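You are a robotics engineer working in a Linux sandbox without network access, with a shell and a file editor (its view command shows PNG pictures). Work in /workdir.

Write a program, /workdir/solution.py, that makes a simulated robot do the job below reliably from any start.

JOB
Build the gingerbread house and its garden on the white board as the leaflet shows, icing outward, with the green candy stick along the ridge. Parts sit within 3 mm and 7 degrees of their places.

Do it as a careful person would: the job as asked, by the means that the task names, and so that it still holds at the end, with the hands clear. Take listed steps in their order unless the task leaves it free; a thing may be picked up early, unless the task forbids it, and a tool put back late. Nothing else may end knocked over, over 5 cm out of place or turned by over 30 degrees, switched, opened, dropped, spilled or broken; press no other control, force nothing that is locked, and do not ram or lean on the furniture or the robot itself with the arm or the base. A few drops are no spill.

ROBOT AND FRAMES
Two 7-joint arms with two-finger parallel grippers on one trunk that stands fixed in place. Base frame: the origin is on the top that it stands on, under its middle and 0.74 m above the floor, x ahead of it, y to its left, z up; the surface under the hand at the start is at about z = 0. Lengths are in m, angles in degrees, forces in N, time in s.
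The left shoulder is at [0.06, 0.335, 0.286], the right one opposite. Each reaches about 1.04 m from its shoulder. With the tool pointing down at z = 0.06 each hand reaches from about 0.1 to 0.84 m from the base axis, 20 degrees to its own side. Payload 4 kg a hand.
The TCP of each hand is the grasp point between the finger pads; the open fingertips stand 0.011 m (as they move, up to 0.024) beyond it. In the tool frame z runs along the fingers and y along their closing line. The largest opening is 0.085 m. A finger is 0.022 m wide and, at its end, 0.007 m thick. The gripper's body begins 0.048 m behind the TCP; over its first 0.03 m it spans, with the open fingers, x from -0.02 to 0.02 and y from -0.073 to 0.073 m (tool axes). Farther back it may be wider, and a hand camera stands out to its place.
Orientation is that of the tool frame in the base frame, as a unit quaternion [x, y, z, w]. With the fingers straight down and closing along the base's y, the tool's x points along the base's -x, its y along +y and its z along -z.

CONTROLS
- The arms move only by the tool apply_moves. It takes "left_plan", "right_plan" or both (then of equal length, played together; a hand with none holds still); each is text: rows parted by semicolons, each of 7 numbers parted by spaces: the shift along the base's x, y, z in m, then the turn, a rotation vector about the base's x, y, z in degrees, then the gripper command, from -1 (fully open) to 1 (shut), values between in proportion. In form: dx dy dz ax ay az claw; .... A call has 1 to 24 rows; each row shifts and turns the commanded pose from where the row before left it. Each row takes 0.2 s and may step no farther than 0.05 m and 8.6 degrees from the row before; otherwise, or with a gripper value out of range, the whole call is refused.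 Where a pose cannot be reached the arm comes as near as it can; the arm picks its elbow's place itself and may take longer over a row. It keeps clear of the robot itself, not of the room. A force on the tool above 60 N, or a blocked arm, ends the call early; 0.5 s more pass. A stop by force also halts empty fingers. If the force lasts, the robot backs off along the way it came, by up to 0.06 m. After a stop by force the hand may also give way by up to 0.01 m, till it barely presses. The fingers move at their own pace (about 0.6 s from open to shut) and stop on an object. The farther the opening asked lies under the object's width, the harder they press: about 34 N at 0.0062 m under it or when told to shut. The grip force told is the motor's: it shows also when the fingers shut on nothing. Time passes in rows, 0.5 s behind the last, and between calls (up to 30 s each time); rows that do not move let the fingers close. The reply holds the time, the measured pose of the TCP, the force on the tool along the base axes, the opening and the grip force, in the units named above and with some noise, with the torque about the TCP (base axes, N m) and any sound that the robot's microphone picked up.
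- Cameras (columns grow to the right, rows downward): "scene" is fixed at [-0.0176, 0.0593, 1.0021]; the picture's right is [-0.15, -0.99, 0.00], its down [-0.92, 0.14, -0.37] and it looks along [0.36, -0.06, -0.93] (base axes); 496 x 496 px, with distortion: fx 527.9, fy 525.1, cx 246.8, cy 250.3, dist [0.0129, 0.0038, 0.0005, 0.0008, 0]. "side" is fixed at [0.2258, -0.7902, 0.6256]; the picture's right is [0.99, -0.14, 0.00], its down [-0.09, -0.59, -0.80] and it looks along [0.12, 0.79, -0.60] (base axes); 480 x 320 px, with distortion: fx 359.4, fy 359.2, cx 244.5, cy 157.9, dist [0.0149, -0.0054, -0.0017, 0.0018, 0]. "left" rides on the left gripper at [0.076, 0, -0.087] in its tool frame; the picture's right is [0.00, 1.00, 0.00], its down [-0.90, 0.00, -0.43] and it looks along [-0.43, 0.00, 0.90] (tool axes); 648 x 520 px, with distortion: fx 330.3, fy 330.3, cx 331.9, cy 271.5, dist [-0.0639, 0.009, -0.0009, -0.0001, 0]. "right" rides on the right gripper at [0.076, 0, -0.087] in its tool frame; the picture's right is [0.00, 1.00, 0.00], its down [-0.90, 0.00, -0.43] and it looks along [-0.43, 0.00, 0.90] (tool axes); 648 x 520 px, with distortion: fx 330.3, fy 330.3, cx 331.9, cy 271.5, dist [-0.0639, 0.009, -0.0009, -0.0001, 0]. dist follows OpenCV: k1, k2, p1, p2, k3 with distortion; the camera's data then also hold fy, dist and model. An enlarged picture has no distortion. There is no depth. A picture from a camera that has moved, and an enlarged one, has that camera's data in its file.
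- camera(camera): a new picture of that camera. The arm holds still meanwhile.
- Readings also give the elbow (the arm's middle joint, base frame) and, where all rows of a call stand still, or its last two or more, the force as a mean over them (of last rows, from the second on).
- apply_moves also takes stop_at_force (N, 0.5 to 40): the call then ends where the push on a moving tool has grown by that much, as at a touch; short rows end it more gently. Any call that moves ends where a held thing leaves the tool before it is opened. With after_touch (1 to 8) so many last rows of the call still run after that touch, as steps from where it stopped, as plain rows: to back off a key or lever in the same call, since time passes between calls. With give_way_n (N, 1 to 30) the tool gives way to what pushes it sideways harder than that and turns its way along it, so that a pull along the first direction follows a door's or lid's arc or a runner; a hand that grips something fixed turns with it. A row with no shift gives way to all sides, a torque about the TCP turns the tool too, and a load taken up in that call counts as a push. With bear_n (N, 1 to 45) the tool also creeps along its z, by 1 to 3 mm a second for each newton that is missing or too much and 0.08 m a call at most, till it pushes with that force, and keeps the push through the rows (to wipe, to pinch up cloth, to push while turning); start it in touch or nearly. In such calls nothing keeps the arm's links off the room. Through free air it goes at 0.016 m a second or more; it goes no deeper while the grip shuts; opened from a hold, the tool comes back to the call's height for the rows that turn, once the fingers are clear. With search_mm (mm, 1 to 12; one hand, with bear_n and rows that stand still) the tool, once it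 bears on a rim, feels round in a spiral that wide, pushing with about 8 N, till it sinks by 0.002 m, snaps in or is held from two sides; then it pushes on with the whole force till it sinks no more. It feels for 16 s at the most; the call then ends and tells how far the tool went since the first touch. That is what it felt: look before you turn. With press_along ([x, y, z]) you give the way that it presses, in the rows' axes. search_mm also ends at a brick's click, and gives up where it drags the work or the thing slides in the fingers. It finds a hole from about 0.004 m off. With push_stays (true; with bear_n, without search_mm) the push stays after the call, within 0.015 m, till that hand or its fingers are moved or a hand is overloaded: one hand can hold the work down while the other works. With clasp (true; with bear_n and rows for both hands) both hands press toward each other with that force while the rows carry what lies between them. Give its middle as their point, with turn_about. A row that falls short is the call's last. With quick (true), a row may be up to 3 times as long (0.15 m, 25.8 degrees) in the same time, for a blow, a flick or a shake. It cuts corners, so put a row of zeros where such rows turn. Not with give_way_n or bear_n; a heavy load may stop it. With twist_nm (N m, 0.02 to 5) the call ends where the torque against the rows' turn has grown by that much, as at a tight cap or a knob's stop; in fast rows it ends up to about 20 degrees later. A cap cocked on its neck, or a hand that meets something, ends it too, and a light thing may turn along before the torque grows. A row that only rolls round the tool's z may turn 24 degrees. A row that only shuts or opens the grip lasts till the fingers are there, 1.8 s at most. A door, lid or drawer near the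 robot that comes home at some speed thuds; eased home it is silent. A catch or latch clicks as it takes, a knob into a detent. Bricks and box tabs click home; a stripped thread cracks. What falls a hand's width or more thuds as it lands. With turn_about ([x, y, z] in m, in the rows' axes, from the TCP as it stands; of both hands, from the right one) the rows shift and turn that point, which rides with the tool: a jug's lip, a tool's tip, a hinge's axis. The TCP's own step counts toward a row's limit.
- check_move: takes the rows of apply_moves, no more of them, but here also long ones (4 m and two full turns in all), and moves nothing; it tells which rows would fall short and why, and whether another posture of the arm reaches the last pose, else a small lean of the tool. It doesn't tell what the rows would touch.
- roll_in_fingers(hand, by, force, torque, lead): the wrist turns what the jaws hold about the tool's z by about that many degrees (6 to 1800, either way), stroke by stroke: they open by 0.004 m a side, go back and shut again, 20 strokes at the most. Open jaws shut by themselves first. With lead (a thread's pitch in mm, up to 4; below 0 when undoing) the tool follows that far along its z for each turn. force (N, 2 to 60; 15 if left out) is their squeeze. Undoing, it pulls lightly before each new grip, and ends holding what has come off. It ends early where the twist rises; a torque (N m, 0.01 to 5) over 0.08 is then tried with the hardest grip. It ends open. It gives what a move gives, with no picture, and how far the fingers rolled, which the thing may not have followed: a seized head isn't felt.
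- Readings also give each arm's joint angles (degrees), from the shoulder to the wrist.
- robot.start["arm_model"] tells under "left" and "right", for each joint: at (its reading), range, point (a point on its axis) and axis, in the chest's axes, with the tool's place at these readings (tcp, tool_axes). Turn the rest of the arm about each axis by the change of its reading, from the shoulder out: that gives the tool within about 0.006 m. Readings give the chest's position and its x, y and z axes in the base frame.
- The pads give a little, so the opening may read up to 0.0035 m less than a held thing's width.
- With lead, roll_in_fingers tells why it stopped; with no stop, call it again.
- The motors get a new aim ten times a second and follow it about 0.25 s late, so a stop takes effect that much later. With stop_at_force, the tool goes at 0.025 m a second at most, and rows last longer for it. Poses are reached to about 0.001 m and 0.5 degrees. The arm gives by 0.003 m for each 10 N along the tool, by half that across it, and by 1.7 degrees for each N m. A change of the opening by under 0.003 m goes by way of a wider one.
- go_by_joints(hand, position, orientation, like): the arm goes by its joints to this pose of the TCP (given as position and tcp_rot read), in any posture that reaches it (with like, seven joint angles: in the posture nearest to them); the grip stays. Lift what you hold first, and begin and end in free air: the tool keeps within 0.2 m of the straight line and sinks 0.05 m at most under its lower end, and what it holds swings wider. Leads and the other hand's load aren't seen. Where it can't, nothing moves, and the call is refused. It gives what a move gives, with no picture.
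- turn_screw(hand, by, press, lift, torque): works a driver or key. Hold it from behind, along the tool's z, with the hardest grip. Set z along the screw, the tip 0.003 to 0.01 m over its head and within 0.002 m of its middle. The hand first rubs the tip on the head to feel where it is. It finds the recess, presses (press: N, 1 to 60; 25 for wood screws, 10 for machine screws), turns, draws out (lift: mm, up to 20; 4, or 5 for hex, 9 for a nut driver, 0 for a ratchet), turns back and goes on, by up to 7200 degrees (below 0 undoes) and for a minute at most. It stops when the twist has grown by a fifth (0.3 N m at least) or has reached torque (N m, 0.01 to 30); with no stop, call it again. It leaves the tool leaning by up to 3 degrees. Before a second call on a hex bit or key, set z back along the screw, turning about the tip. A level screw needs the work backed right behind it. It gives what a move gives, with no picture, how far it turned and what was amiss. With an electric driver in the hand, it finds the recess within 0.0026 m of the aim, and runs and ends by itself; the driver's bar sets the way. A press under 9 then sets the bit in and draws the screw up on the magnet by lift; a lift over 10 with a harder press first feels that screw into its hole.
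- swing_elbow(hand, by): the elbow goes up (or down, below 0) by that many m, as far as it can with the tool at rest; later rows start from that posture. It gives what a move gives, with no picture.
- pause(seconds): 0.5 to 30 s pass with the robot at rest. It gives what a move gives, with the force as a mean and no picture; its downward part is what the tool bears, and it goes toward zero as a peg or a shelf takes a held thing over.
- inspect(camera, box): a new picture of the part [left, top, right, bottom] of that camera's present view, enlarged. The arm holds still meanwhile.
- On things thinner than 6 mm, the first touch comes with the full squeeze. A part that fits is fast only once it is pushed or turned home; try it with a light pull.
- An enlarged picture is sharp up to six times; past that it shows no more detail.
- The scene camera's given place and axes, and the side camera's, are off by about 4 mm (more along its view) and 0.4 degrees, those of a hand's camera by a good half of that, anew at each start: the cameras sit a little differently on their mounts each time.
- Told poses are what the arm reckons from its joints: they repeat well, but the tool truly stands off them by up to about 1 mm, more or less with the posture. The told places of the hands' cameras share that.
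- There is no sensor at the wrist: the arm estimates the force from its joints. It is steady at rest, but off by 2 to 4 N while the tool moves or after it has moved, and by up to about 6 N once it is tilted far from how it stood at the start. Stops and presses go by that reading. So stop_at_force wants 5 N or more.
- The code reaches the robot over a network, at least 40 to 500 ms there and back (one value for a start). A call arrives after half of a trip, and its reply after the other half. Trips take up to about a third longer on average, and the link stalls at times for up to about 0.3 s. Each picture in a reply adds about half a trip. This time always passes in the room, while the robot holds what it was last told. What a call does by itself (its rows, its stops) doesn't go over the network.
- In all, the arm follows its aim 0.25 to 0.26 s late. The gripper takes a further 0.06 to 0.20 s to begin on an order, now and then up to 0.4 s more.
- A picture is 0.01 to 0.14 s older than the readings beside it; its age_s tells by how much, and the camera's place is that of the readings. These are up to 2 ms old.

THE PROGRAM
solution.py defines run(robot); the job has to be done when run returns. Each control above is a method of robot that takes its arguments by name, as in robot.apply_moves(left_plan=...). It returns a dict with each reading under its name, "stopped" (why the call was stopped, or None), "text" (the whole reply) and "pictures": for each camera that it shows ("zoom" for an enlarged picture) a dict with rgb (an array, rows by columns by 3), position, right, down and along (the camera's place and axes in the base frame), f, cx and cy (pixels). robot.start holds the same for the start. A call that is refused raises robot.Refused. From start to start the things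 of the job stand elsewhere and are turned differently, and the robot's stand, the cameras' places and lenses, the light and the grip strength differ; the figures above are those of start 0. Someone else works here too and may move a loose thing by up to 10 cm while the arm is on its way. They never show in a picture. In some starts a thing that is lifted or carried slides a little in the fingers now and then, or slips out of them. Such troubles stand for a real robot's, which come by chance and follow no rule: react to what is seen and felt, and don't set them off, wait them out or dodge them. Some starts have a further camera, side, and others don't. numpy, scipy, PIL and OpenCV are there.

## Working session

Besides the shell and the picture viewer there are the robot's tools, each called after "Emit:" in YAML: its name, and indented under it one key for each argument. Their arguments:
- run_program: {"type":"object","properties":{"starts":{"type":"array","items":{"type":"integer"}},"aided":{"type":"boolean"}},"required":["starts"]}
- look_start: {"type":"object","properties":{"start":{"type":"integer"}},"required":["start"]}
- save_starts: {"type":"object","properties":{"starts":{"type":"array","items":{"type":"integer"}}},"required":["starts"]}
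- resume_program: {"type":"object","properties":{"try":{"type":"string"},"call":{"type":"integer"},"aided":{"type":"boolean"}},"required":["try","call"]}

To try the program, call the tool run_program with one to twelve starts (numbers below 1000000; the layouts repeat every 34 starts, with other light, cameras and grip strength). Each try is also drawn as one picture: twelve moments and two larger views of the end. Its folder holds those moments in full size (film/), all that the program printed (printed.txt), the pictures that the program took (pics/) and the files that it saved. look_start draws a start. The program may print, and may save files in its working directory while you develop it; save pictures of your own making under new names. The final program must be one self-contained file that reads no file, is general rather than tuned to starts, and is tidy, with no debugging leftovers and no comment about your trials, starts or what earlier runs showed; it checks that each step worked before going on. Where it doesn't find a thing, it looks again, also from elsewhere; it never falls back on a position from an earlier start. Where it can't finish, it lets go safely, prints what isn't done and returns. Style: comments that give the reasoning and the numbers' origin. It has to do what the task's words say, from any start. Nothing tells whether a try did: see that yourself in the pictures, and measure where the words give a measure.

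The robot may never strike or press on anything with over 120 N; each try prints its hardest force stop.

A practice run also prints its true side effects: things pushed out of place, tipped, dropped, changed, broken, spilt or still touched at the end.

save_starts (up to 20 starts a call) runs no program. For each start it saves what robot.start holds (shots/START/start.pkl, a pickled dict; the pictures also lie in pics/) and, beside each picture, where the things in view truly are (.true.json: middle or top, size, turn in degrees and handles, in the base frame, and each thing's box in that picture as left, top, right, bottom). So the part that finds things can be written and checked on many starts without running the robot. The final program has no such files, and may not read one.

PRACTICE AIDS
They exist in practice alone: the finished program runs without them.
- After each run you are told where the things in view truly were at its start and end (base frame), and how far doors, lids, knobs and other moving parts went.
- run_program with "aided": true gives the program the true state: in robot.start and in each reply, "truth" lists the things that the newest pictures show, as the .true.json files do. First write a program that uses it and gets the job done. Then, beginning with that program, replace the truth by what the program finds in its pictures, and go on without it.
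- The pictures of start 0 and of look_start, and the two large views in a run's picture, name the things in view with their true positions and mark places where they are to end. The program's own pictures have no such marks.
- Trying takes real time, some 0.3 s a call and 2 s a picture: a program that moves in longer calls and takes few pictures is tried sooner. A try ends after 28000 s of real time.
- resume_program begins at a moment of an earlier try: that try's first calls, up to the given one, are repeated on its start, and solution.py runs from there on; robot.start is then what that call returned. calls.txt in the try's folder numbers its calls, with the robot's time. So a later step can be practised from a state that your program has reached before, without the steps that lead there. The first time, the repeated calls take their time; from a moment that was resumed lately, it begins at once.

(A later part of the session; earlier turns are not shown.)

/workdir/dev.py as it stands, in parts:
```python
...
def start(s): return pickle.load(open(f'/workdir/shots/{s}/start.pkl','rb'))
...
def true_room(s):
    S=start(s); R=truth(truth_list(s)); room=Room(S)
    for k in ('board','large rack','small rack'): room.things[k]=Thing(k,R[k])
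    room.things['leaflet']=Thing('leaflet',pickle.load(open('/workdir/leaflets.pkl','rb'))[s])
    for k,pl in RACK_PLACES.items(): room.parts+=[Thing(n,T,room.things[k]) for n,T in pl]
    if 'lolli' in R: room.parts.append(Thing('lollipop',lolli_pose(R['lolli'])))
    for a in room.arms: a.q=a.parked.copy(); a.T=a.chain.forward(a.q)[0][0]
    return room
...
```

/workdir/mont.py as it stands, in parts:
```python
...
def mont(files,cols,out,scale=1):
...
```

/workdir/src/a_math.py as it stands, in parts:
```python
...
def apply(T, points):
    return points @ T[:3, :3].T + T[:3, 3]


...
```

```bash
cd /workdir && cat dev.py hooks.py t4.py t6.py t7.py t10.py lg.py strips.py; ls runs | tail -30; ls shots | head -50
```

```text
import glob,pickle,time,json,sys
for _f in sorted(glob.glob('/workdir/src/*.py')): exec(compile(open(_f).read(),_f,'exec'))
np.set_printoptions(precision=2,suppress=True,linewidth=200)
def overlay(fit,k=0,scale=2,flip=False):
    e=fit.edges[k]; im=cv2.resize(e.view.rgb[:,:,::-1].astype(np.uint8),None,fx=scale,fy=scale,interpolation=cv2.INTER_CUBIC)
    m,w=fit.matches[k]
    for p,ww,d in zip(e.pixels,w,e.distinct):
        c=((0,255,0) if ww>0.12 else (0,0,255)) if d else ((255,255,0) if ww>0.12 else (255,0,255))
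        cv2.circle(im,tuple(np.round(((p+.5)*scale-.5)*16).astype(int)),int(8*scale),c,-1,cv2.LINE_AA,4)
    return np.ascontiguousarray(im[::-1,::-1]) if flip else im
def tool(st,h): return pose(Rotation.from_quat(st[h+'_tcp_rot']).as_matrix(),1000*np.array(st[h+'_position']))
from mont import mont
def start(s): return pickle.load(open(f'/workdir/shots/{s}/start.pkl','rb'))
def truth_list(s):
    out={}
    for f in glob.glob(f'/workdir/shots/{s}/pics/*.true.json'):
        for t in json.load(open(f))['things']: out[(t['name'],tuple(t['centre']))]=t
    return list(out.values())
def truth(things):
    """poses of board, racks, lollipop"""
    by={}
    for t in things: by.setdefault(t['name'],[]).append(t)
    c=lambda t:1000*np.array(t['centre'])
    R={}
    if 'slotted house board' in by: t=by['slotted house board'][0]; R['board']=flat(*c(t)[:2],t['yaw'],20)
    for n,off in (('gingerbread door gable',(0,23)),('gingerbread window gable',(0,-23))):
        if n in by: t=by[n][0]; R['large rack']=flat(*c(t)[:2],t['yaw'],22)@shift(*off)
    for n,off in (('gingerbread door piece',(30,115)),('pointed tree half',(30,-69)),('tabbed tree half',(30,-23))):
        if n in by: t=by[n][0]; R['small rack']=flat(*c(t)[:2],t['yaw'],22)@shift(*off)
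    if 'lollipop' in by: R['lolli']=by['lollipop'][0]
    return R
def lolli_pose(t):
    c=1000*np.array(t['centre'])
    if t['tilt']<30 or t['tilt']>150: return shift(*c)@turn(x=180)@shift(z=-40)
    a=np.radians(t['yaw']-90); z=vec(np.cos(a)*.988,np.sin(a)*.988,.156)
    return level(pose(np.c_[z,z,z],c-40*z))
def true_room(s):
    S=start(s); R=truth(truth_list(s)); room=Room(S)
    for k in ('board','large rack','small rack'): room.things[k]=Thing(k,R[k])
    room.things['leaflet']=Thing('leaflet',pickle.load(open('/workdir/leaflets.pkl','rb'))[s])
    for k,pl in RACK_PLACES.items(): room.parts+=[Thing(n,T,room.things[k]) for n,T in pl]
    if 'lolli' in R: room.parts.append(Thing('lollipop',lolli_pose(R['lolli'])))
    for a in room.arms: a.q=a.parked.copy(); a.T=a.chain.forward(a.q)[0][0]
    return room
def sub(p,*pairs):
    p='/workdir/src/'+p; s=open(p).read()
    for a,b in pairs:
        assert s.count(a)==1,(p,s.count(a),a); s=s.replace(a,b)
    open(p,'w').write(s)
import types as _types
_m=_types.ModuleType('sol'); sys.modules['sol']=_m
for _c in (Room,Arm,Thing,Shape,View,Chain): setattr(_m,_c.__name__,_c)
def load_fit(run,n):
    room,views,loose,widths,k=pickle.load(open(glob.glob(f'/workdir/runs/{run:03d}_*/fits/{n:03d}.pkl')[0],'rb'))
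    for v in views: v.rgb=v.rgb.astype(np.float32)
    H=Job.__new__(Job); H.room=room
    return H,views,loose,widths,k
def load_room(run,s,n):
    room,views,loose,widths,k=pickle.load(open(f'/workdir/runs/{run:03d}_start{s}/fits/{n:03d}.pkl','rb'))
    for v in views: v.rgb=v.rgb.astype(np.float32)
    for t in list(room.things.values())+room.parts: t.shape=SHAPES[t.kind]
    H=Job.__new__(Job); H.room=room
    return H,views,loose,widths,k
SEATS={s.name:s for g in STEPS for s in g}


# ---- development hooks
import pickle as _pk, os as _os, time as _time
np.set_printoptions(precision=2, suppress=True, linewidth=200)
_os.makedirs("fits", exist_ok=True)
_fit, _call, _print, _N, _clock = Hands.fit, Hands.call, print, [0, 0], [0.0]
def print(*a): _print("%4d %5.0f f%d" % (_N[1], _clock[0], _N[0]), *a, flush=True)
def _overlay(fit, k, scale=1.5):
    e = fit.edges[k]; im = cv2.resize(e.view.rgb[:, :, ::-1].astype(np.uint8), None, fx=scale, fy=scale, interpolation=cv2.INTER_CUBIC)
    for p, ww, d in zip(e.pixels, fit.matches[k][1], e.distinct):
        c = ((0, 255, 0) if ww > 0.12 else (0, 0, 255)) if d else ((255, 255, 0) if ww > 0.12 else (255, 0, 255))
        cv2.circle(im, tuple(np.round(((p + .5) * scale - .5) * 16).astype(int)), int(8 * scale), c, -1, cv2.LINE_AA, 4)
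    return im
def _fit2(self, views, loose, widths, *a, **k):
    keep = views[0].arm is not None or views[0].f > 700
    if keep:
        _N[0] += 1
        full = [v.rgb for v in views]
        for v in views: v.rgb = v.rgb.astype(np.uint8)
        _pk.dump((self.room, views, loose, widths, k), open("fits/%03d.pkl" % _N[0], "wb"))
        for v, r in zip(views, full): v.rgb = r
    fit = _fit(self, views, loose, widths, *a, **k)
    if keep:
        cv2.imwrite("fits/%03d.jpg" % _N[0], np.hstack([_overlay(fit, j) for j in range(len(views))]))
    return fit
def _call2(self, control, **a):
    r = _call(self, control, **a); _clock[0] = r.get("clock", _clock[0]); _N[1] += 1
    extra = {k: v for k, v in r.items() if k not in ("pictures", "text", "truth")}
    with open("log.txt", "a") as f: f.write("%d %s %s\n -> %s\n" % (_N[1], control, str(a)[:300], r.get("text")))
    if control == "go_by_joints" or r.get("sound") or "sound" in r.get("text", ""): print("   *", control, r.get("sound", ""))
    return r
Hands.fit, Hands.call = _fit2, _call2
import sys as _sys, types as _types
_m = _types.ModuleType("sol"); _sys.modules["sol"] = _m
for _c in (Room, Arm, Thing, Shape, View, Chain):
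    _c.__module__ = "sol"; setattr(_m, _c.__name__, _c)
_run = run
def run(robot):
    import builtins
    global print
    lines = []
    def print(*a):
        with open("out.txt", "a") as f: _print("%4d %5.0f f%d" % (_N[1], _clock[0], _N[0]), *a, file=f)
    try:
        _run(robot)
    except Exception:
        import traceback
        print(traceback.format_exc()); _print("CRASH", traceback.format_exc()[-200:])
from dev import *
def spheres(S):
    chest=pose(np.array(S['chest axes']).T,1000*np.array(S['chest position'])); out=[]
    for h in HANDS:
        T,P,A=Chain(S['arm_model'][h],chest).forward(S[h+'_joint angles'])
        pts=[P[0,1]*(1,1,0),P[0,1],P[0,3],P[0,5],apply(T[0],vec(0,0,-40))]
        for a,b in zip(pts,pts[1:]): out+=[(c,62) for c in np.linspace(a,b,14)]
    return out+[(vec(-15-.14*z,0,z),r) for z,r in [(30,60),(100,70)]+[(z,25) for z in range(120,700,15)]]
ims=[];LF={}
def facing(P):
    a=np.radians(P[:,2]); n=np.c_[.866*np.sin(a),-.866*np.cos(a),.5+0*a]; return (unit(v.T[:3,3]-P*(1,1,0))*n).sum(1)>0.45
for s in map(int,sys.argv[1:]) if len(sys.argv)>1 else range(34):
    S=start(s); R=truth(truth_list(s)); v=View(S['pictures']['scene']); t=time.time()
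    se=Search(v,spheres(S)); line=f'{s}'
    im=v.rgb[:,:,::-1].astype(np.uint8).copy()
    for kind in ('board','large rack','small rack','leaflet'):
        th=Thing(kind,np.eye(4)); parts=[Thing(k,T,th) for k,T in RACK_PLACES.get(kind,[])]
        res=[]
        for sc,pl in se.best(probes_for(th,parts),30 if kind=='leaflet' else 20,4,facing if kind=='leaflet' else None):
            T0=flat(*pl,REST_HEIGHT[kind]); ic=inv(v.T)
            f=Fit([v],lambda x,k:[(p.shape,ic@T0@flat(*x)@(p.local if p is not th else np.eye(4))) for p in [th]+parts],1+len(parts),[20,20,5],[8,4,2,1])
            res.append((sc+2*f.support()[0],sc,f.support()[0],T0@flat(*f.x),f))
        res.sort(key=lambda r:-r[0]); T=res[0][3]
        for p in res[0][4].edges[0].pixels: cv2.circle(im,p.round().astype(int),1,(0,0,255),-1)
        m=render(v,[(p.shape,ic@T@(p.local if p is not th else np.eye(4))) for p in [th]+parts])[1]>=0
        for mm in se.maps.values(): mm[m]=-0.3
        line+=f' | {res[0][1]:.2f} {res[0][2]:.2f} (+{res[0][0]-res[1][0]:.2f})'
        if kind in R: line+=' e%.0f/%.1f'%apart(T,R[kind])
        else: LF[s]=T
    print(line,'%.1fs'%(time.time()-t),[int(a) for _,a in se.blobs('yellow')][:3]); ims.append(im)
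if len(sys.argv)==1: pickle.dump(LF,open('leaflets.pkl','wb'))
mont(ims,7 if len(ims)>12 else 3,'v/m1.png',0.45 if len(ims)>12 else 1)
from dev import *
def desc(g):
    z=g.T[:3,2]; return ('x' if abs(g.T[0,1])>.5 else 'y')+'%d'%round(np.degrees(np.arccos(-z[2])))
for s in map(int,sys.argv[1:]) if len(sys.argv)>1 else range(34):
    room=true_room(s); board=room.things['board']; line=f'{s}:'; t=time.time()
    if s==0: print(room.arms[0].parked,room.arms[1].parked)
    for step_ in STEPS:
        for seat in step_:
            ps=[p for p in room.parts if p.kind==seat.kind and p.base is not board]
            if not ps: line+=' none'; continue
            part=ps[0]
            picks=room.picks(part); pl=room.placings(room.arms,part,seat,board,GRASPS[part.kind]); tr=room.transfers(picks,pl)
            if not tr: line+=f' !{seat.name}({len(picks)},{len(pl)})'
            else:
                c,a,b=tr[0]; arm=a.arm; o=room.other(arm); o.q=o.parked.copy()
                try:
                    r1=room.route(arm,a.before,a.grasp.opening(True)); arm.q=a.after
                    part.local=inv(a.grasp.T); part.base=arm; arm.load=part
                    r2=room.route(arm,b.before,a.grasp.width)
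                    line+=f' {arm.name[0]}{desc(a.grasp)}:{c:.1f}' if c>2.5 else ' .'
                except Failed as e:
                    line+=f' ROUTE({seat.name},{arm.load is not None})'; g=b.before if arm.load else a.before; print(arm.q,g,arm.gaps(np.array([arm.q,g]),Solids(room.furniture()),17,arm.load),arm.chain.forward(np.array([arm.q,g]))[0][:,:3,2:].transpose(0,2,1).reshape(2,6))
                arm.q=b.after; arm.load=None
            part.local=seat.poses[0]; part.base=board
    print(line,'%.0fs'%(time.time()-t),flush=True)
from dev import *
import collections
for s,n,name in [(2,39,'right roof'),(9,39,'right roof'),(11,34,'right roof'),(12,35,'right roof'),(5,22,'door'),(8,23,'door'),(11,22,'door'),(12,23,'door'),(11,38,'left fence'),(10,59,'right cane'),(8,59,'lollipop'),(11,51,'lollipop')]:
    room=load_room(13,s,n)[0].room; seat=SEATS[name]; board=room.things['board']
    part=next(p for p in room.parts if p.kind==seat.kind and p.base is not board)
    t=time.time(); picks=room.picks(part); pl=room.placings(room.arms,part,seat,board,GRASPS[part.kind]); tr=room.transfers(picks,pl)
    cnt=lambda L:dict(collections.Counter(x.arm.name for x in L))
    print(s,name,part.T[:3,3].round(),cnt(picks),cnt(pl),len(tr),[room.passable(part,*x[1:]) for x in tr[:3]],round(time.time()-t,1), 'leaflet',room.things['leaflet'].T[:2,3].round(),round(yaw_of(room.things['leaflet'].T)),'board',board.T[:2,3].round(),round(yaw_of(board.T)))
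from dev import *
def blockers(room,boxes_T,width,without=None,load=None):
    S=Solids(gripper_boxes(width)); out=[]
    named=[('table',[TABLE]),('post',POST),('colL',room.arms[0].column),('colR',room.arms[1].column)]+[(t.kind,t.boxes()) for t in list(room.things.values())+room.parts if t is not without]
    for n,b in named:
        g=S.gaps((boxes_T@S.T)[None],Solids(b))[0]
        if g<6: out.append((n,round(g,1)))
    return out
room=load_room(13,11,38)[0].room; seat=SEATS['left fence']; board=room.things['board']
for g in GRASPS['fence'][:6]:
    T=board.T@seat.poses[0]@g.T
    print(blockers(room,T,12),[ (len(q),a.strain(q).min().round(1) if len(q) else None) for a in room.arms for q in [a.chain.postures(T[None])[0]]])
print({k:(t.T[:2,3].round(),round(yaw_of(t.T))) for k,t in room.things.items()})
room=load_room(13,8,59)[0].room; seat=SEATS['lollipop']; board=room.things['board']
part=room.parts[-1]
picks=room.picks(part); pl=room.placings(room.arms,part,seat,board,GRASPS[part.kind]); tr=room.transfers(picks,pl)
for p in picks: print(p.arm.name,p.grasp.T[:3,2].round(2),p.grasp.T[:3,0].round(1),round(p.cost,1),p.before.round())
for c,p,q in tr: print(c,p.arm.name,p.after.round(),q.before.round())
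print([a.q for a in room.arms])
import sys,re,glob
def calls(run,s):
    t=open(f'/workdir/runs/{run:03d}_start{s}/log.txt').read()
    out={}
    for m in re.finditer(r'^(\d+) (\w+) (\{.*?)\n -> (.*?)(?=^\d+ \w+ \{|\Z)',t,re.S|re.M):
        out[int(m[1])]=(m[2],m[3],m[4])
    return out
if __name__=='__main__':
    c=calls(int(sys.argv[1]),int(sys.argv[2])); pat=sys.argv[3]
    for a in sys.argv[4:]:
        lo,_,hi=a.partition('-')
        for n in range(int(lo),int(hi or lo)+1):
            k,args,text=c[n]
            print(n,k,' | '.join(l.replace('left_','l ').replace('right_','r ') for l in text.splitlines() if re.search(pat,l) or not re.match(r'(left|right|chest|clock)',l)))
import sys,re,cv2,numpy as np
run=int(sys.argv[1]); rows=[]
for s in map(int,sys.argv[2:]):
    ims=[]
    for l in open(f'runs/{run:03d}_start{s}/out.txt'):
        w=l.split()
        if len(w)>3 and w[3]=='plan': name=w[4][:1]+w[5][:5]
        if len(w)>3 and w[3]=='hover':
            n=int(w[2][1:]); im=cv2.imread(f'runs/{run:03d}_start{s}/fits/{n:03d}.jpg')[150:720,440:556].copy()
            cv2.putText(im,f'{s}:{n}',(2,14),0,.5,(255,255,0),1);cv2.putText(im,name,(2,30),0,.5,(255,255,0),1); ims.append(im)
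    ims+=[np.zeros_like(ims[0])]*(15-len(ims)); rows.append(np.hstack(ims[:15]))
cv2.imwrite('v/a.png',np.vstack(rows))
003_start0
004_start0
005_start0
006_start0
007_start0
008_start1
008_start13
008_start16
008_start24
008_start4
008_start7
009_start2
010_start2
010_start3
010_start5
010_start8
011_start3
012_start3
013_start10
013_start11
013_start12
013_start2
013_start3
013_start5
013_start8
013_start9
014_start3
015_start3
0
1
10
11
12
13
14
15
16
17
18
19
2
20
21
22
23
24
25
26
27
28
29
3
30
31
32
33
34
35
4
5
6
7
8
9
```

View /workdir/runs/013_start3/film.png

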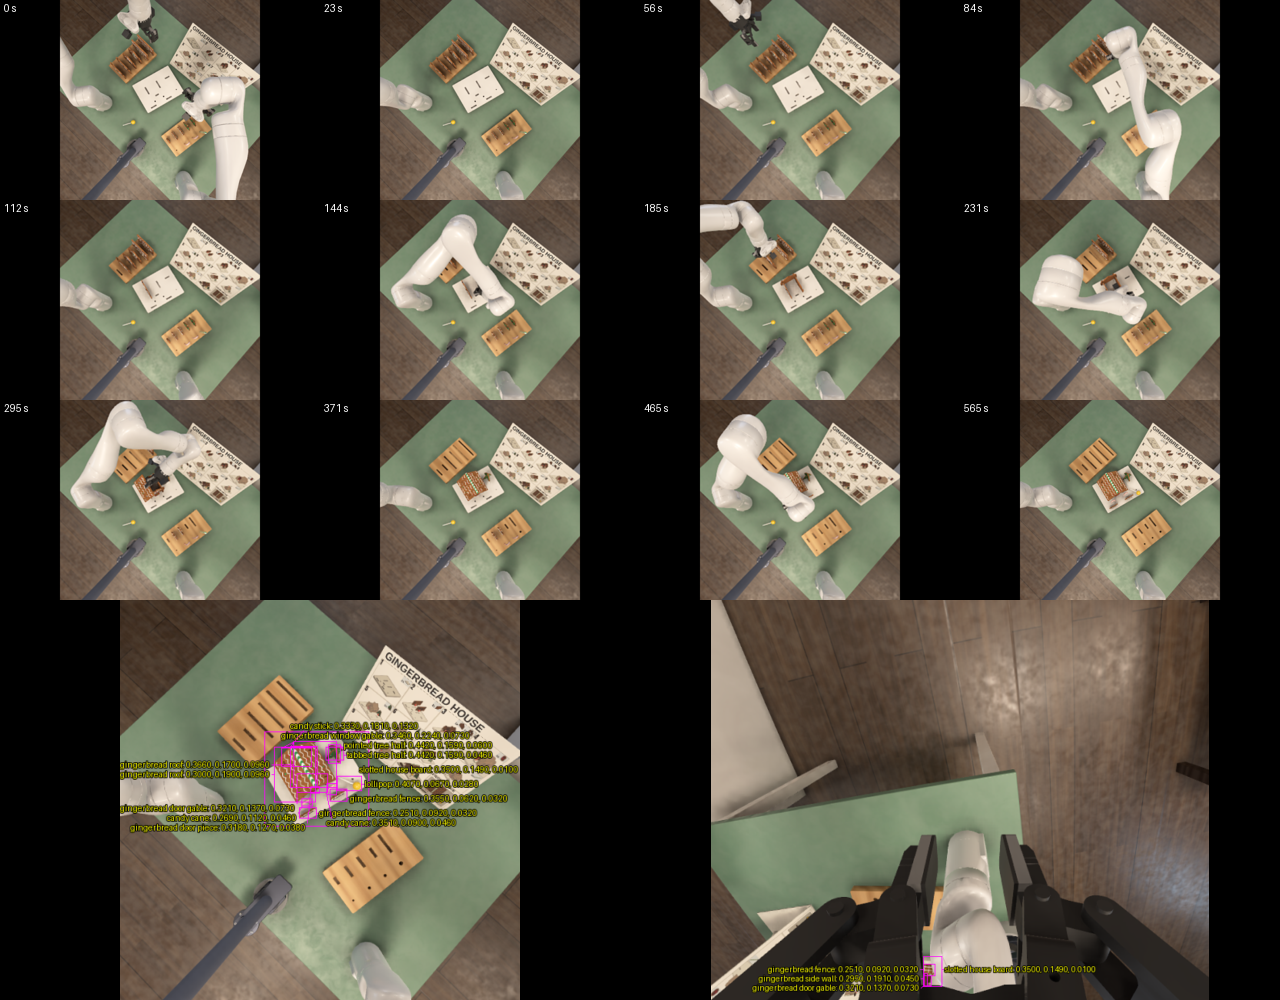

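```bash
cd /workdir && cat runs/013_start3/out.txt | cut -c1-150 | head -150; cat mont.py
```

```text
   8    22 f0 found board 3.0 [352. 156.] -16
   8    22 f0 found large rack 2.71 [376. 400.] -92
   8    22 f0 found small rack 2.96 [ 274. -151.] -100
   8    22 f0 found leaflet 1.46 [534.  11.] -87
   9    22 f2 large rack [np.float64(0.72), np.float64(0.63)]
  10    22 f4 small rack [np.float64(0.9), np.float64(0.54)]
  17    40 f5 calibrated right [-0.65  1.65  3.37  0.45 -0.13  0.42] [0.89 1.  ]
  27    62 f6 calibrated left [-1.03 -0.4   1.8  -0.52  0.13 -0.11] [0.99 1.  ]
  28    62 f7 lollipop [ 96. 118.  13.] 0.3 [ 0.86 -0.49  0.13] [-0.3  0.1 -0.2  0.8  1.3  0.4] [  1.   236.47]
  28    62 f7 plan left wall right 1.0 [-0.26  0.   -0.97]
  37    86 f8  pre [ 0.9 -0.4  0.1 -0.  -0.1 -0.1 -0.1 -0.  -0.  -0.  -0.  -0. ] [  1.   451.32] [  0.76 273.83]
  39    91 f8  at [ 0.5 -0.1 -0.1  0.2 -0.3  0.2]
  40    92 f8  grip 6.6 4 5.3 42.6
  42    94 f9  held [-0.68 -0.23  0.2   0.02 -0.23 -0.13] [  0.61 127.02]
  45    98 f10  hover [-0.1 -1.  -0.4  0.   0.  -0.2 -0.8 -0.3  0.3  0.  -0.4 -0.2] [  1.   655.11] [  0.59 127.09]
  46   100 f10   line [-1.  -0.   0.  -0.2 -0.1 -0. ]
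  47   101 f10   line [ 0.9 -0.  -0.3  0.   0.   0.1]
  48   102 f10   line [-0.2  0.2 -0.1 -0.2  0.   0.2]
  49   104 f10  in stopped in row 7 (right hand): the force left 0.9 [-0.3 -0.  -0.9 -0.2  0.   0.2] [1.5 0.  2.2]
  52   106 f11  after [-0.1  0.2 -0.2 -0.   0.   0.   0.   0.3  0.4 -0.   0.4  1. ] [   0.99 1052.96] [  0.68 274.2 ]
  52   106 f11 plan right wall left 1.5 [ 0.5   0.   -0.87]
  59   123 f12  pre [ 2.2  0.3  1.  -0.1 -0.4  0.2 -0.1 -0.1 -0.  -0.  -0.  -0. ] [  0.92 487.11] [  0.95 220.26]
  61   128 f12  at [-0.3 -0.  -0.  -0.1 -0.2  0.1]
  62   129 f12  grip 6.6 4 6.4 17.3
  64   131 f13  held [-0.01 -0.06  0.04 -0.   -0.29 -0.15] [  1.   163.44]
  68   141 f14  hover [ 0.8  1.2  1.3  0.  -0.1  0.2  0.1 -0.1 -0.8  0.  -1.4 -0.1] [  0.99 758.57] [  1.   135.76]
  69   142 f14   line [ 0.2 -0.4  0.1 -0.2  0.3 -0.1]
  70   143 f14   line [ 0.2  0.6  0.1  0.1 -0.2 -0.1]
  71   144 f14   line [-0.6 -0.3 -0.   0.1 -0.  -0. ]
  72   146 f14  in stopped in row 7 (left hand): the force  left 0.8 [ 0.1  0.3 -0.8  0.1  0.3  0.5] [-1.1 -0.9  0.1]
  75   149 f15  after [-0.8 -0.6  0.5  0.  -0.2  0.   0.5 -0.9  0.2  0.1  0.1 -0.1] [   1.   1036.14] [  0.87 267.53]
  75   149 f15 plan window gable left 0.44 [ 0.  0. -1.]
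  79   158 f16  pre [-0.3 -0.2 -0.7  0.1 -0.1 -0.   0.3 -0.3  0.  -0.3  0.   0.1] [  1.  598.7] [  0.68 249.92]
  81   162 f16  at [-0.1 -1.1  0.1 -0.3  0.3 -0.4]
  82   163 f16  grip 6.6 4 5.6 39.2
  84   165 f17  held [ 0.28 -0.18  0.21  0.09  1.92 -0.13] [  0.79 165.05]
  87   171 f18  hover [-0.6 -1.3  0.2 -0.1  0.4 -0.   0.1  0.2 -0.9 -0.1 -0.   0.1] [   0.99 1095.97] [  0.69 116.46]
  88   172 f18   line [ 0.2 -0.8  0.1 -0.2  0.1  0. ]
  89   173 f18   line [ 0.1  0.3  0.3  0.2 -0.3  0. ]
  90   174 f18   line [-0.   0.7 -0.5 -0.1  0.1  0. ]
  91   178 f18  in stopped in row 17 (left hand): the force left -1.1 [-0.  -1.   1.  -0.2  0.1  0. ] [-0.6  1.4  0.2]
  94   181 f19  after [-0.2 -0.  -0.1 -0.1  0.1 -0.   0.4 -0.  -0.2  0.9 -0.1  0.7] [   0.99 1070.62] [  0.89 168.15]
  94   181 f19 plan door gable left 0.7 [ 0.  0. -1.]
  97   185 f20  pre [-1.9  0.1  0.  -0.2  0.3 -0.1 -0.3  0.3  0.  -0.1 -0.   0.8] [  1.   584.17] [  0.88 250.98]
  99   189 f20  at [-0.8 -0.1  0.3 -0.   0.5 -0. ]
 100   190 f20  grip 6.6 4 6.4 19.7
 102   192 f21  held [-0.02 -0.09 -0.14 -0.08 -0.9   0.07] [  0.95 184.95]
 105   197 f22  hover [-0.2  0.3 -0.3 -0.3  0.  -0.1  0.3 -0.  -0.6 -0.  -0.2  0.1] [  0.99 930.75] [  0.99 133.18]
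 106   199 f22   line [-0.5  0.4 -0.1 -0.   0.2 -0.4]
 107   200 f22   line [ 0.  -0.6  0.2 -0.   0.1  0.1]
 108   201 f22   line [ 0.1  0.9 -0.4  0.4 -0.2  0.1]
 109   205 f22  in stopped in row 17 (left hand): the force left -0.3 [-0.3 -0.8  0.3 -0.   0.1  0.1] [-0.4 -1.6  1.3]
 112   208 f23  after [-0.2  0.3 -0.1 -0.2 -0.   0.   0.   0.2  0.3  0.   0.2  0. ] [  0.99 923.82] [  1.   162.14]
 112   208 f23 plan door left 1.46 [ 0.    0.34 -0.94]
 115   211 f24  pre [ 0.5  0.3 -0.   0.   0.   0.2  0.1  0.  -0.   0.2  0.   0. ] [  1.   461.32] [ 0.81 77.11]
 117   215 f24  at [ 0.   0.2 -0.2 -0.2  0.3 -0.4]
 118   216 f24  grip 32 4 30.5 11.3
 120   218 f25  held [ 0.79 -0.02  1.08  0.   -0.65  0.28] [  0.76 107.52]
 123   223 f26  hover [ 2.  -1.2 -0.8 -0.1 -0.3  0.   0.   0.   0.   0.   0.   0. ] [  0.99 657.23] [0. 0.]
 124   224 f26   line [-0.6 -0.2 -0.1  0.3  0.1  0.1]
 125   225 f26   line [ 0.2  0.6  0.2 -0.3  0.1 -0.5]
 126   226 f26   line [-0.3 -0.3 -0.8  0.  -0.3  0.1]
 127   228 f26  in stopped in row 7 (left hand): the force  left 0.9 [ 0.1  0.4 -0.9  0.3  0.1 -0.1] [-0.6 -0.3 -1. ]
 130   231 f27  after [-0.4 -0.2  0.3 -0.1 -0.1 -0.   0.2 -0.1 -1.5  0.6  0.4 -0.1] [  1.   928.09] [  0.71 101.12]
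 130   231 f27 plan tabbed tree half left 0.38 [ 0.  0. -1.]
 133   234 f28  pre [ 1.2  1.9  0.1  0.1 -0.1  0.   0.  -0.1 -0.   0.  -0.   0.2] [  0.98 734.76] [  1.   161.46]
 135   238 f28  at [ 0.4  0.2 -0.5 -0.2 -0.1  0.2]
 136   239 f28  grip 6.6 4 4.8 40.2
 138   241 f29  held [ 0.23  0.05  0.26 -0.   -0.01  0.02] [  0.52 126.15]
 141   246 f30  hover [-1.3  1.1  0.6  0.1  0.2  0.1  0.2 -0.   0.1  0.  -0.3 -0. ] [  0.98 631.01] [  0.14 122.71]
 142   247 f30   line [-0.6  0.8  0.1  0.2 -0.   0.3]
 143   248 f30   line [-0.3 -0.1 -0.5 -0.4  0.1 -0.2]
 144   249 f30   line [ 0.4  0.1  0.7  0.1 -0.1 -0.1]
 145   251 f30  in stopped in row 6 (left hand): the force  left 0.4 [ 0.7  0.3 -0.4  0.1 -0.1 -0.1] [-1.1 -0.4  1.8]
 148   254 f31  after [-0.  -0.1  0.3  0.1  0.1 -0.1  0.8 -1.6 -0.3 -0.9  0.2 -0.5] [  0.99 676.91] [  0.63 202.46]
 148   254 f31 plan pointed tree half left 0.89 [ 0.  0. -1.]
 151   259 f32  pre [ 0.  -0.1 -0.2 -0.  -0.1  0.  -0.  -0.4 -0.   0.1 -0.   0.6] [  1.   732.27] [  0.93 129.29]
 153   263 f32  at [ 0.9 -0.1 -0.3 -0.2  0.2 -0.1]
 154   264 f32  grip 6.6 4 6.7 18.4
 156   266 f33  held [ 0.2   0.04  0.34 -0.03  0.38  0.01] [  0.97 141.29]
 159   270 f34  hover [ 1.4 -1.4 -0.5 -0.2 -0.3  0.2  0.3 -0.   0.4 -0.  -0.2  0. ] [  1.   995.81] [ 0.98 93.68]
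 160   271 f34   line [-0.6 -0.3  0.6 -0.1  0.   0.1]
 161   272 f34   line [ 0.2  0.3 -0.8  0.3  0.3 -0.2]
 162   273 f34   line [ 0.4 -0.   0.1 -0.1 -0.1 -0.2]
 163   277 f34  in stopped in row 17 (left hand): the force left -0.0 [-0.2 -0.   0.  -0.1 -0.1  0.2] [-1.4  0.7  0.8]
 166   280 f35  after [ 0.1  0.4  0.2 -0.  -0.1  0.   0.2 -0.1  0.2  0.1  0.3  0.3] [  1.   970.36] [  0.97 101.97]
 166   280 f35 plan left roof left 0.32 [ 0.  0. -1.]
 169   283 f36  pre [ 1.9  0.3  0.7  0.4 -0.3  0.   0.1  0.   0.  -0.2  0.  -0.1] [  1.   610.67] [  0.71 268.79]
 171   287 f36  at [ 0.7  0.2  0.6  0.2 -0.3 -0.3]
 172   288 f36  grip 6.6 4 6.4 16.3
 174   290 f37  held [ 0.07  0.03  0.76 -0.03  1.11  0.03] [  0.98 152.17]
 177   295 f38  hover [ 0.5  0.8  0.8  0.  -0.1  0.1 -0.8 -0.1  1.1 -0.   0.1 -0. ] [  0.95 534.39] [  1.   172.76]
 178   297 f38   line [ 0.   0.4 -0.4 -0.3  0.1  0.2]
 179   298 f38   line [-0.6 -0.4 -0.2  0.2 -0.3 -0.2]
 180   299 f38   line [ 0.5  0.4 -0.   0.2 -0.3 -0.2]
 181   301 f38  in None left -0.6 [-1.   0.8 -0.4 -0.2 -0.   0.2] [-2.5  0.7  5.7]
 184   304 f39  after [-0.5 -0.4 -0.5  0.1  0.2 -0.1  0.3 -0.2 -0.3 -0.1  0.6  0. ] [  0.99 748.5 ] [  1.   153.19]
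 184   304 f39 plan right roof left 2.01 [-0.87  0.   -0.5 ]
 187   309 f40  pre [-0.2  0.3 -1.8 -0.  -0.1 -0.2  0.1  0.3 -0.   0.2 -0.   0.3] [  1.   689.18] [  0.94 279.23]
 189   313 f40  at [-0.3  1.4 -0.5  0.   0.1 -0.2]
 190   315 f40  grip 6.6 4 6.4 17.5
 192   317 f41  held [-0.16 -0.05  0.11  0.17  0.68 -0.01] [  0.99 229.01]
 196   326 f42  hover [ 0.9  1.2 -1.2  0.3  0.1 -0.2 -0.2 -0.   0.9 -0.   0.2  0.1] [  0.99 239.84] [  0.99 224.98]
 197   328 f42   line [-0.1 -0.6  0.  -0.2 -0.3  0.1]
 198   329 f42   line [-0.4  0.9 -0.   0.   0.1  0.1]
 199   330 f42   line [ 0.3 -0.5 -0.  -0.1  0.2 -0.4]
 200   332 f42  in stopped in row 6 (left hand): the force  left -0.7 [ 1.2 -0.2 -0.2  0.3  0.3  0. ] [1.2 0.2 2.5]
 203   334 f43  after [-0.1 -0.5  0.1  0.1  0.1 -0.  -0.1 -0.4 -0.1 -0.1 -0.3  0. ] [  1.   504.25] [  1.   121.25]
 203   334 f43 plan candy stick left 1.57 [-0.71  0.   -0.71]
 207   344 f44  pre [-0.4 -1.1  0.4 -0.  -0.1  0.1 -0.  -0.1  0.  -0.   0.2 -0. ] [  1.   497.65] [  0.64 235.32]
 209   348 f44  at [-0.5  0.6 -0.5  0.3  0.3 -0.1]
 210   349 f44  grip 11 4 10.9 23.3
 212   351 f45  held [-0.15 -0.18  0.14  0.13 -0.69 -0.09] [  0.61 215.81]
 216   358 f46  hover [-0.5 -0.9  0.1 -0.3 -0.2  0.   0.4 -0.2  0.3  0.3 -0.6 -0.2] [  0.97 384.37] [  1.   196.99]
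 217   360 f46   line [-0.4 -0.7 -0.7  0.3 -0.1  0. ]
 218   361 f46   line [ 0.8  0.2  0.3  0.3 -0.1  0. ]
 219   362 f46   line [-0.7  0.3  0.5 -0.   0.3  0.1]
 220   363 f46  in None left 5.5 [-0.2 -0.6 -5.5 -0.4 -0.1  0. ] [ 0.2  0.3 -1. ]
 223   365 f47  after [-0.3 -0.3  0.4 -0.1  0.   0.1  1.   0.4  0.8  0.2  4.4  0. ] [  0.99 472.64] [  1.   266.37]
 223   365 f47 plan left fence right 2.23 [ 0.26  0.   -0.97]
 230   379 f48  pre [-1.1 -0.3 -1.3 -0.1  0.4 -0.3  0.1  0.1  0.   0.   0.  -0.1] [  1.   578.94] [  1.   156.86]
 232   384 f48  at [ 0.  -0.4 -0.6 -0.2 -0.  -0.1]
 233   384 f48  grip 6.6 4 5.6 40.6
 235   387 f49  held [-0.43 -0.07 -0.36  0.02  0.23 -0.03] [ 0.88 89.92]
 238   391 f50  hover [ 0.6  1.6  0.6  0.  -0.  -0.4 -0.3 -0.1 -0.4 -0.   0.3 -0.1] [  0.91 280.78] [ 0.79 91.89]
 239   393 f50   line [ 0.4 -0.2  0.  -0.2  0.2  0.1]
 240   394 f50   line [ 0.4 -0.1 -0.5  0.2 -0.2  0. ]
 241   394 f50   line [-1.1 -0.3 -0.3  0.2 -0.2  0.2]
 242   396 f50  in None left -2.2 [ 0.1  0.2  2.2 -0.1  0.1 -0.4] [ 0.6 -0.1  5.3]
 245   399 f51  after [ 0.  -0.5 -1.7  0.   0.4 -0.1 -0.3  0.3 -0.8 -0.3 -0.1  0. ] [  1.   406.68] [  0.65 151.06]
 245   399 f51 plan right fence right 1.96 [ 0.26  0.   -0.97]
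 248   404 f52  pre [-0.2  0.1  0.4  0.   0.2 -0.1  0.  -0.   0.   0.1 -0.   0.1] [  1.   725.46] [  1.  157.4]
 250   408 f52  at [-0.2  0.2  0.8  0.   0.   0.2]
 251   409 f52  grip 6.6 4 5.6 39.7
 253   411 f53  held [-0.24 -0.07 -0.11  0.01  0.19 -0.03] [ 0.96 95.06]
 256   416 f54  hover [-0.8  1.   1.3  0.1 -0.2  0.1 -0.4  0.1  0.  -0.   0.3  0.1] [  0.96 220.47] [ 1.   87.68]
 257   417 f54   line [-0.3  0.6  0.3  0.2 -0.2  0.2]
 258   418 f54   line [ 0.1 -0.5 -0.1 -0.1  0.2 -0.3]
 259   419 f54   line [-0.6  0.3 -0.3 -0.2  0.2  0.3]
 260   421 f54  in None left -0.8 [ 0.1  0.   0.8 -0.   0.1 -0.3] [0.6 0.  3.8]
 263   425 f55  after [ 0.   0.1  0.   0.2 -0.5  0.1  0.1 -0.3 -1.3  0.7  0.8  0.5] [  0.95 389.7 ] [  0.96 167.4 ]
 263   425 f55 plan left cane left 1.91 [ 0.   -0.26 -0.97]
 270   445 f56  pre [ 1.6  0.7  0.6  0.1 -0.1  0.2  0.   0.  -0.  -1.6 -2.7 -3.3] [  0.99 483.7 ] [  0.69 198.5 ]
 272   450 f56  at [-0.3  0.2 -0.2  0.3 -0.   0. ]
 273   451 f56  grip 33 4 30.0 3.1
 275   453 f56  grip 33 7 30.0 17.3
 277   456 f57  held [-0.23  0.06  0.4  -0.03 -1.11  0.82] [  0.67 189.42]
 281   464 f58  hover [ 0.2  0.8  0.4 -0.   0.4  0.2 -0.6  0.1  0.3 -0.1 -4.3  1.7] [  0.98 498.16] [  0.53 187.09]
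 282   465 f58   line [-0.8 -0.7 -1.  -0.   0.   0.2]
 283   466 f58   line [-0.4  0.6  0.5 -0.  -0.2  0.1]
import sys,cv2,numpy as np
def mont(files,cols,out,scale=1):
    ims=[cv2.imread(f) if isinstance(f,str) else f for f in files]
    ims=[cv2.resize(i,None,fx=scale,fy=scale,interpolation=cv2.INTER_AREA if scale<1 else cv2.INTER_CUBIC) for i in ims]
    h=max(i.shape[0] for i in ims);w=max(i.shape[1] for i in ims)
    rows=(len(ims)+cols-1)//cols
    M=np.zeros((rows*h,cols*w,3),np.uint8)
    for k,i in enumerate(ims):
        M[k//cols*h:k//cols*h+i.shape[0],k%cols*w:k%cols*w+i.shape[1]]=i
    cv2.imwrite(out,M)
if __name__=='__main__':
    mont(sys.argv[4:],int(sys.argv[2]),sys.argv[1],float(sys.argv[3]))
```

```bash
cd /workdir && cat > t11.py <<'E'
from dev import *
ims=[]
for s in range(34):
    room=true_room(s); im=np.full((230,260,3),255,np.uint8)
    P=lambda p:(int(130-p[1]/5.5),int(190-p[0]/5.5))
    for t in list(room.things.values())+room.parts[-1:]:
        c=apply(t.T,t.shape.corners); h=cv2.convexHull(np.array([P(p) for p in c],np.int32))
        col={'board':(200,200,200),'large rack':(40,80,160),'small rack':(80,170,220),'leaflet':(160,220,160)}.get(t.kind,(0,0,255))
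        cv2.fillPoly(im,[h],col)
        if t.kind=='board':
            cv2.arrowedLine(im,P(apply(t.T,vec(-25,25,0))),P(apply(t.T,vec(-25,-130,0))),(0,0,255),1)
        if 'rack' in t.kind: cv2.arrowedLine(im,P(apply(t.T,vec(0,0,0))),P(apply(t.T,vec(0,-150,0))),(0,0,0),1)
        if t.kind=='leaflet': cv2.line(im,P(apply(t.T,vec(-210,0,0))),P(apply(t.T,vec(210,0,0))),(0,100,0),2)
    for a in room.arms: cv2.circle(im,P(a.chain.shoulder),10,(0,0,0),1)
    cv2.circle(im,P((0,0)),7,(0,0,0),-1); cv2.putText(im,str(s)+(' s' if 'side' in start(s)['pictures'] else ''),(3,15),0,.5,(0,0,0),1); cv2.rectangle(im,(0,0),(259,229),(0,0,0),1)
    ims.append(im)
mont(ims,7,'v/a.png')
E
python t11.py
```

```text
(no output)
```

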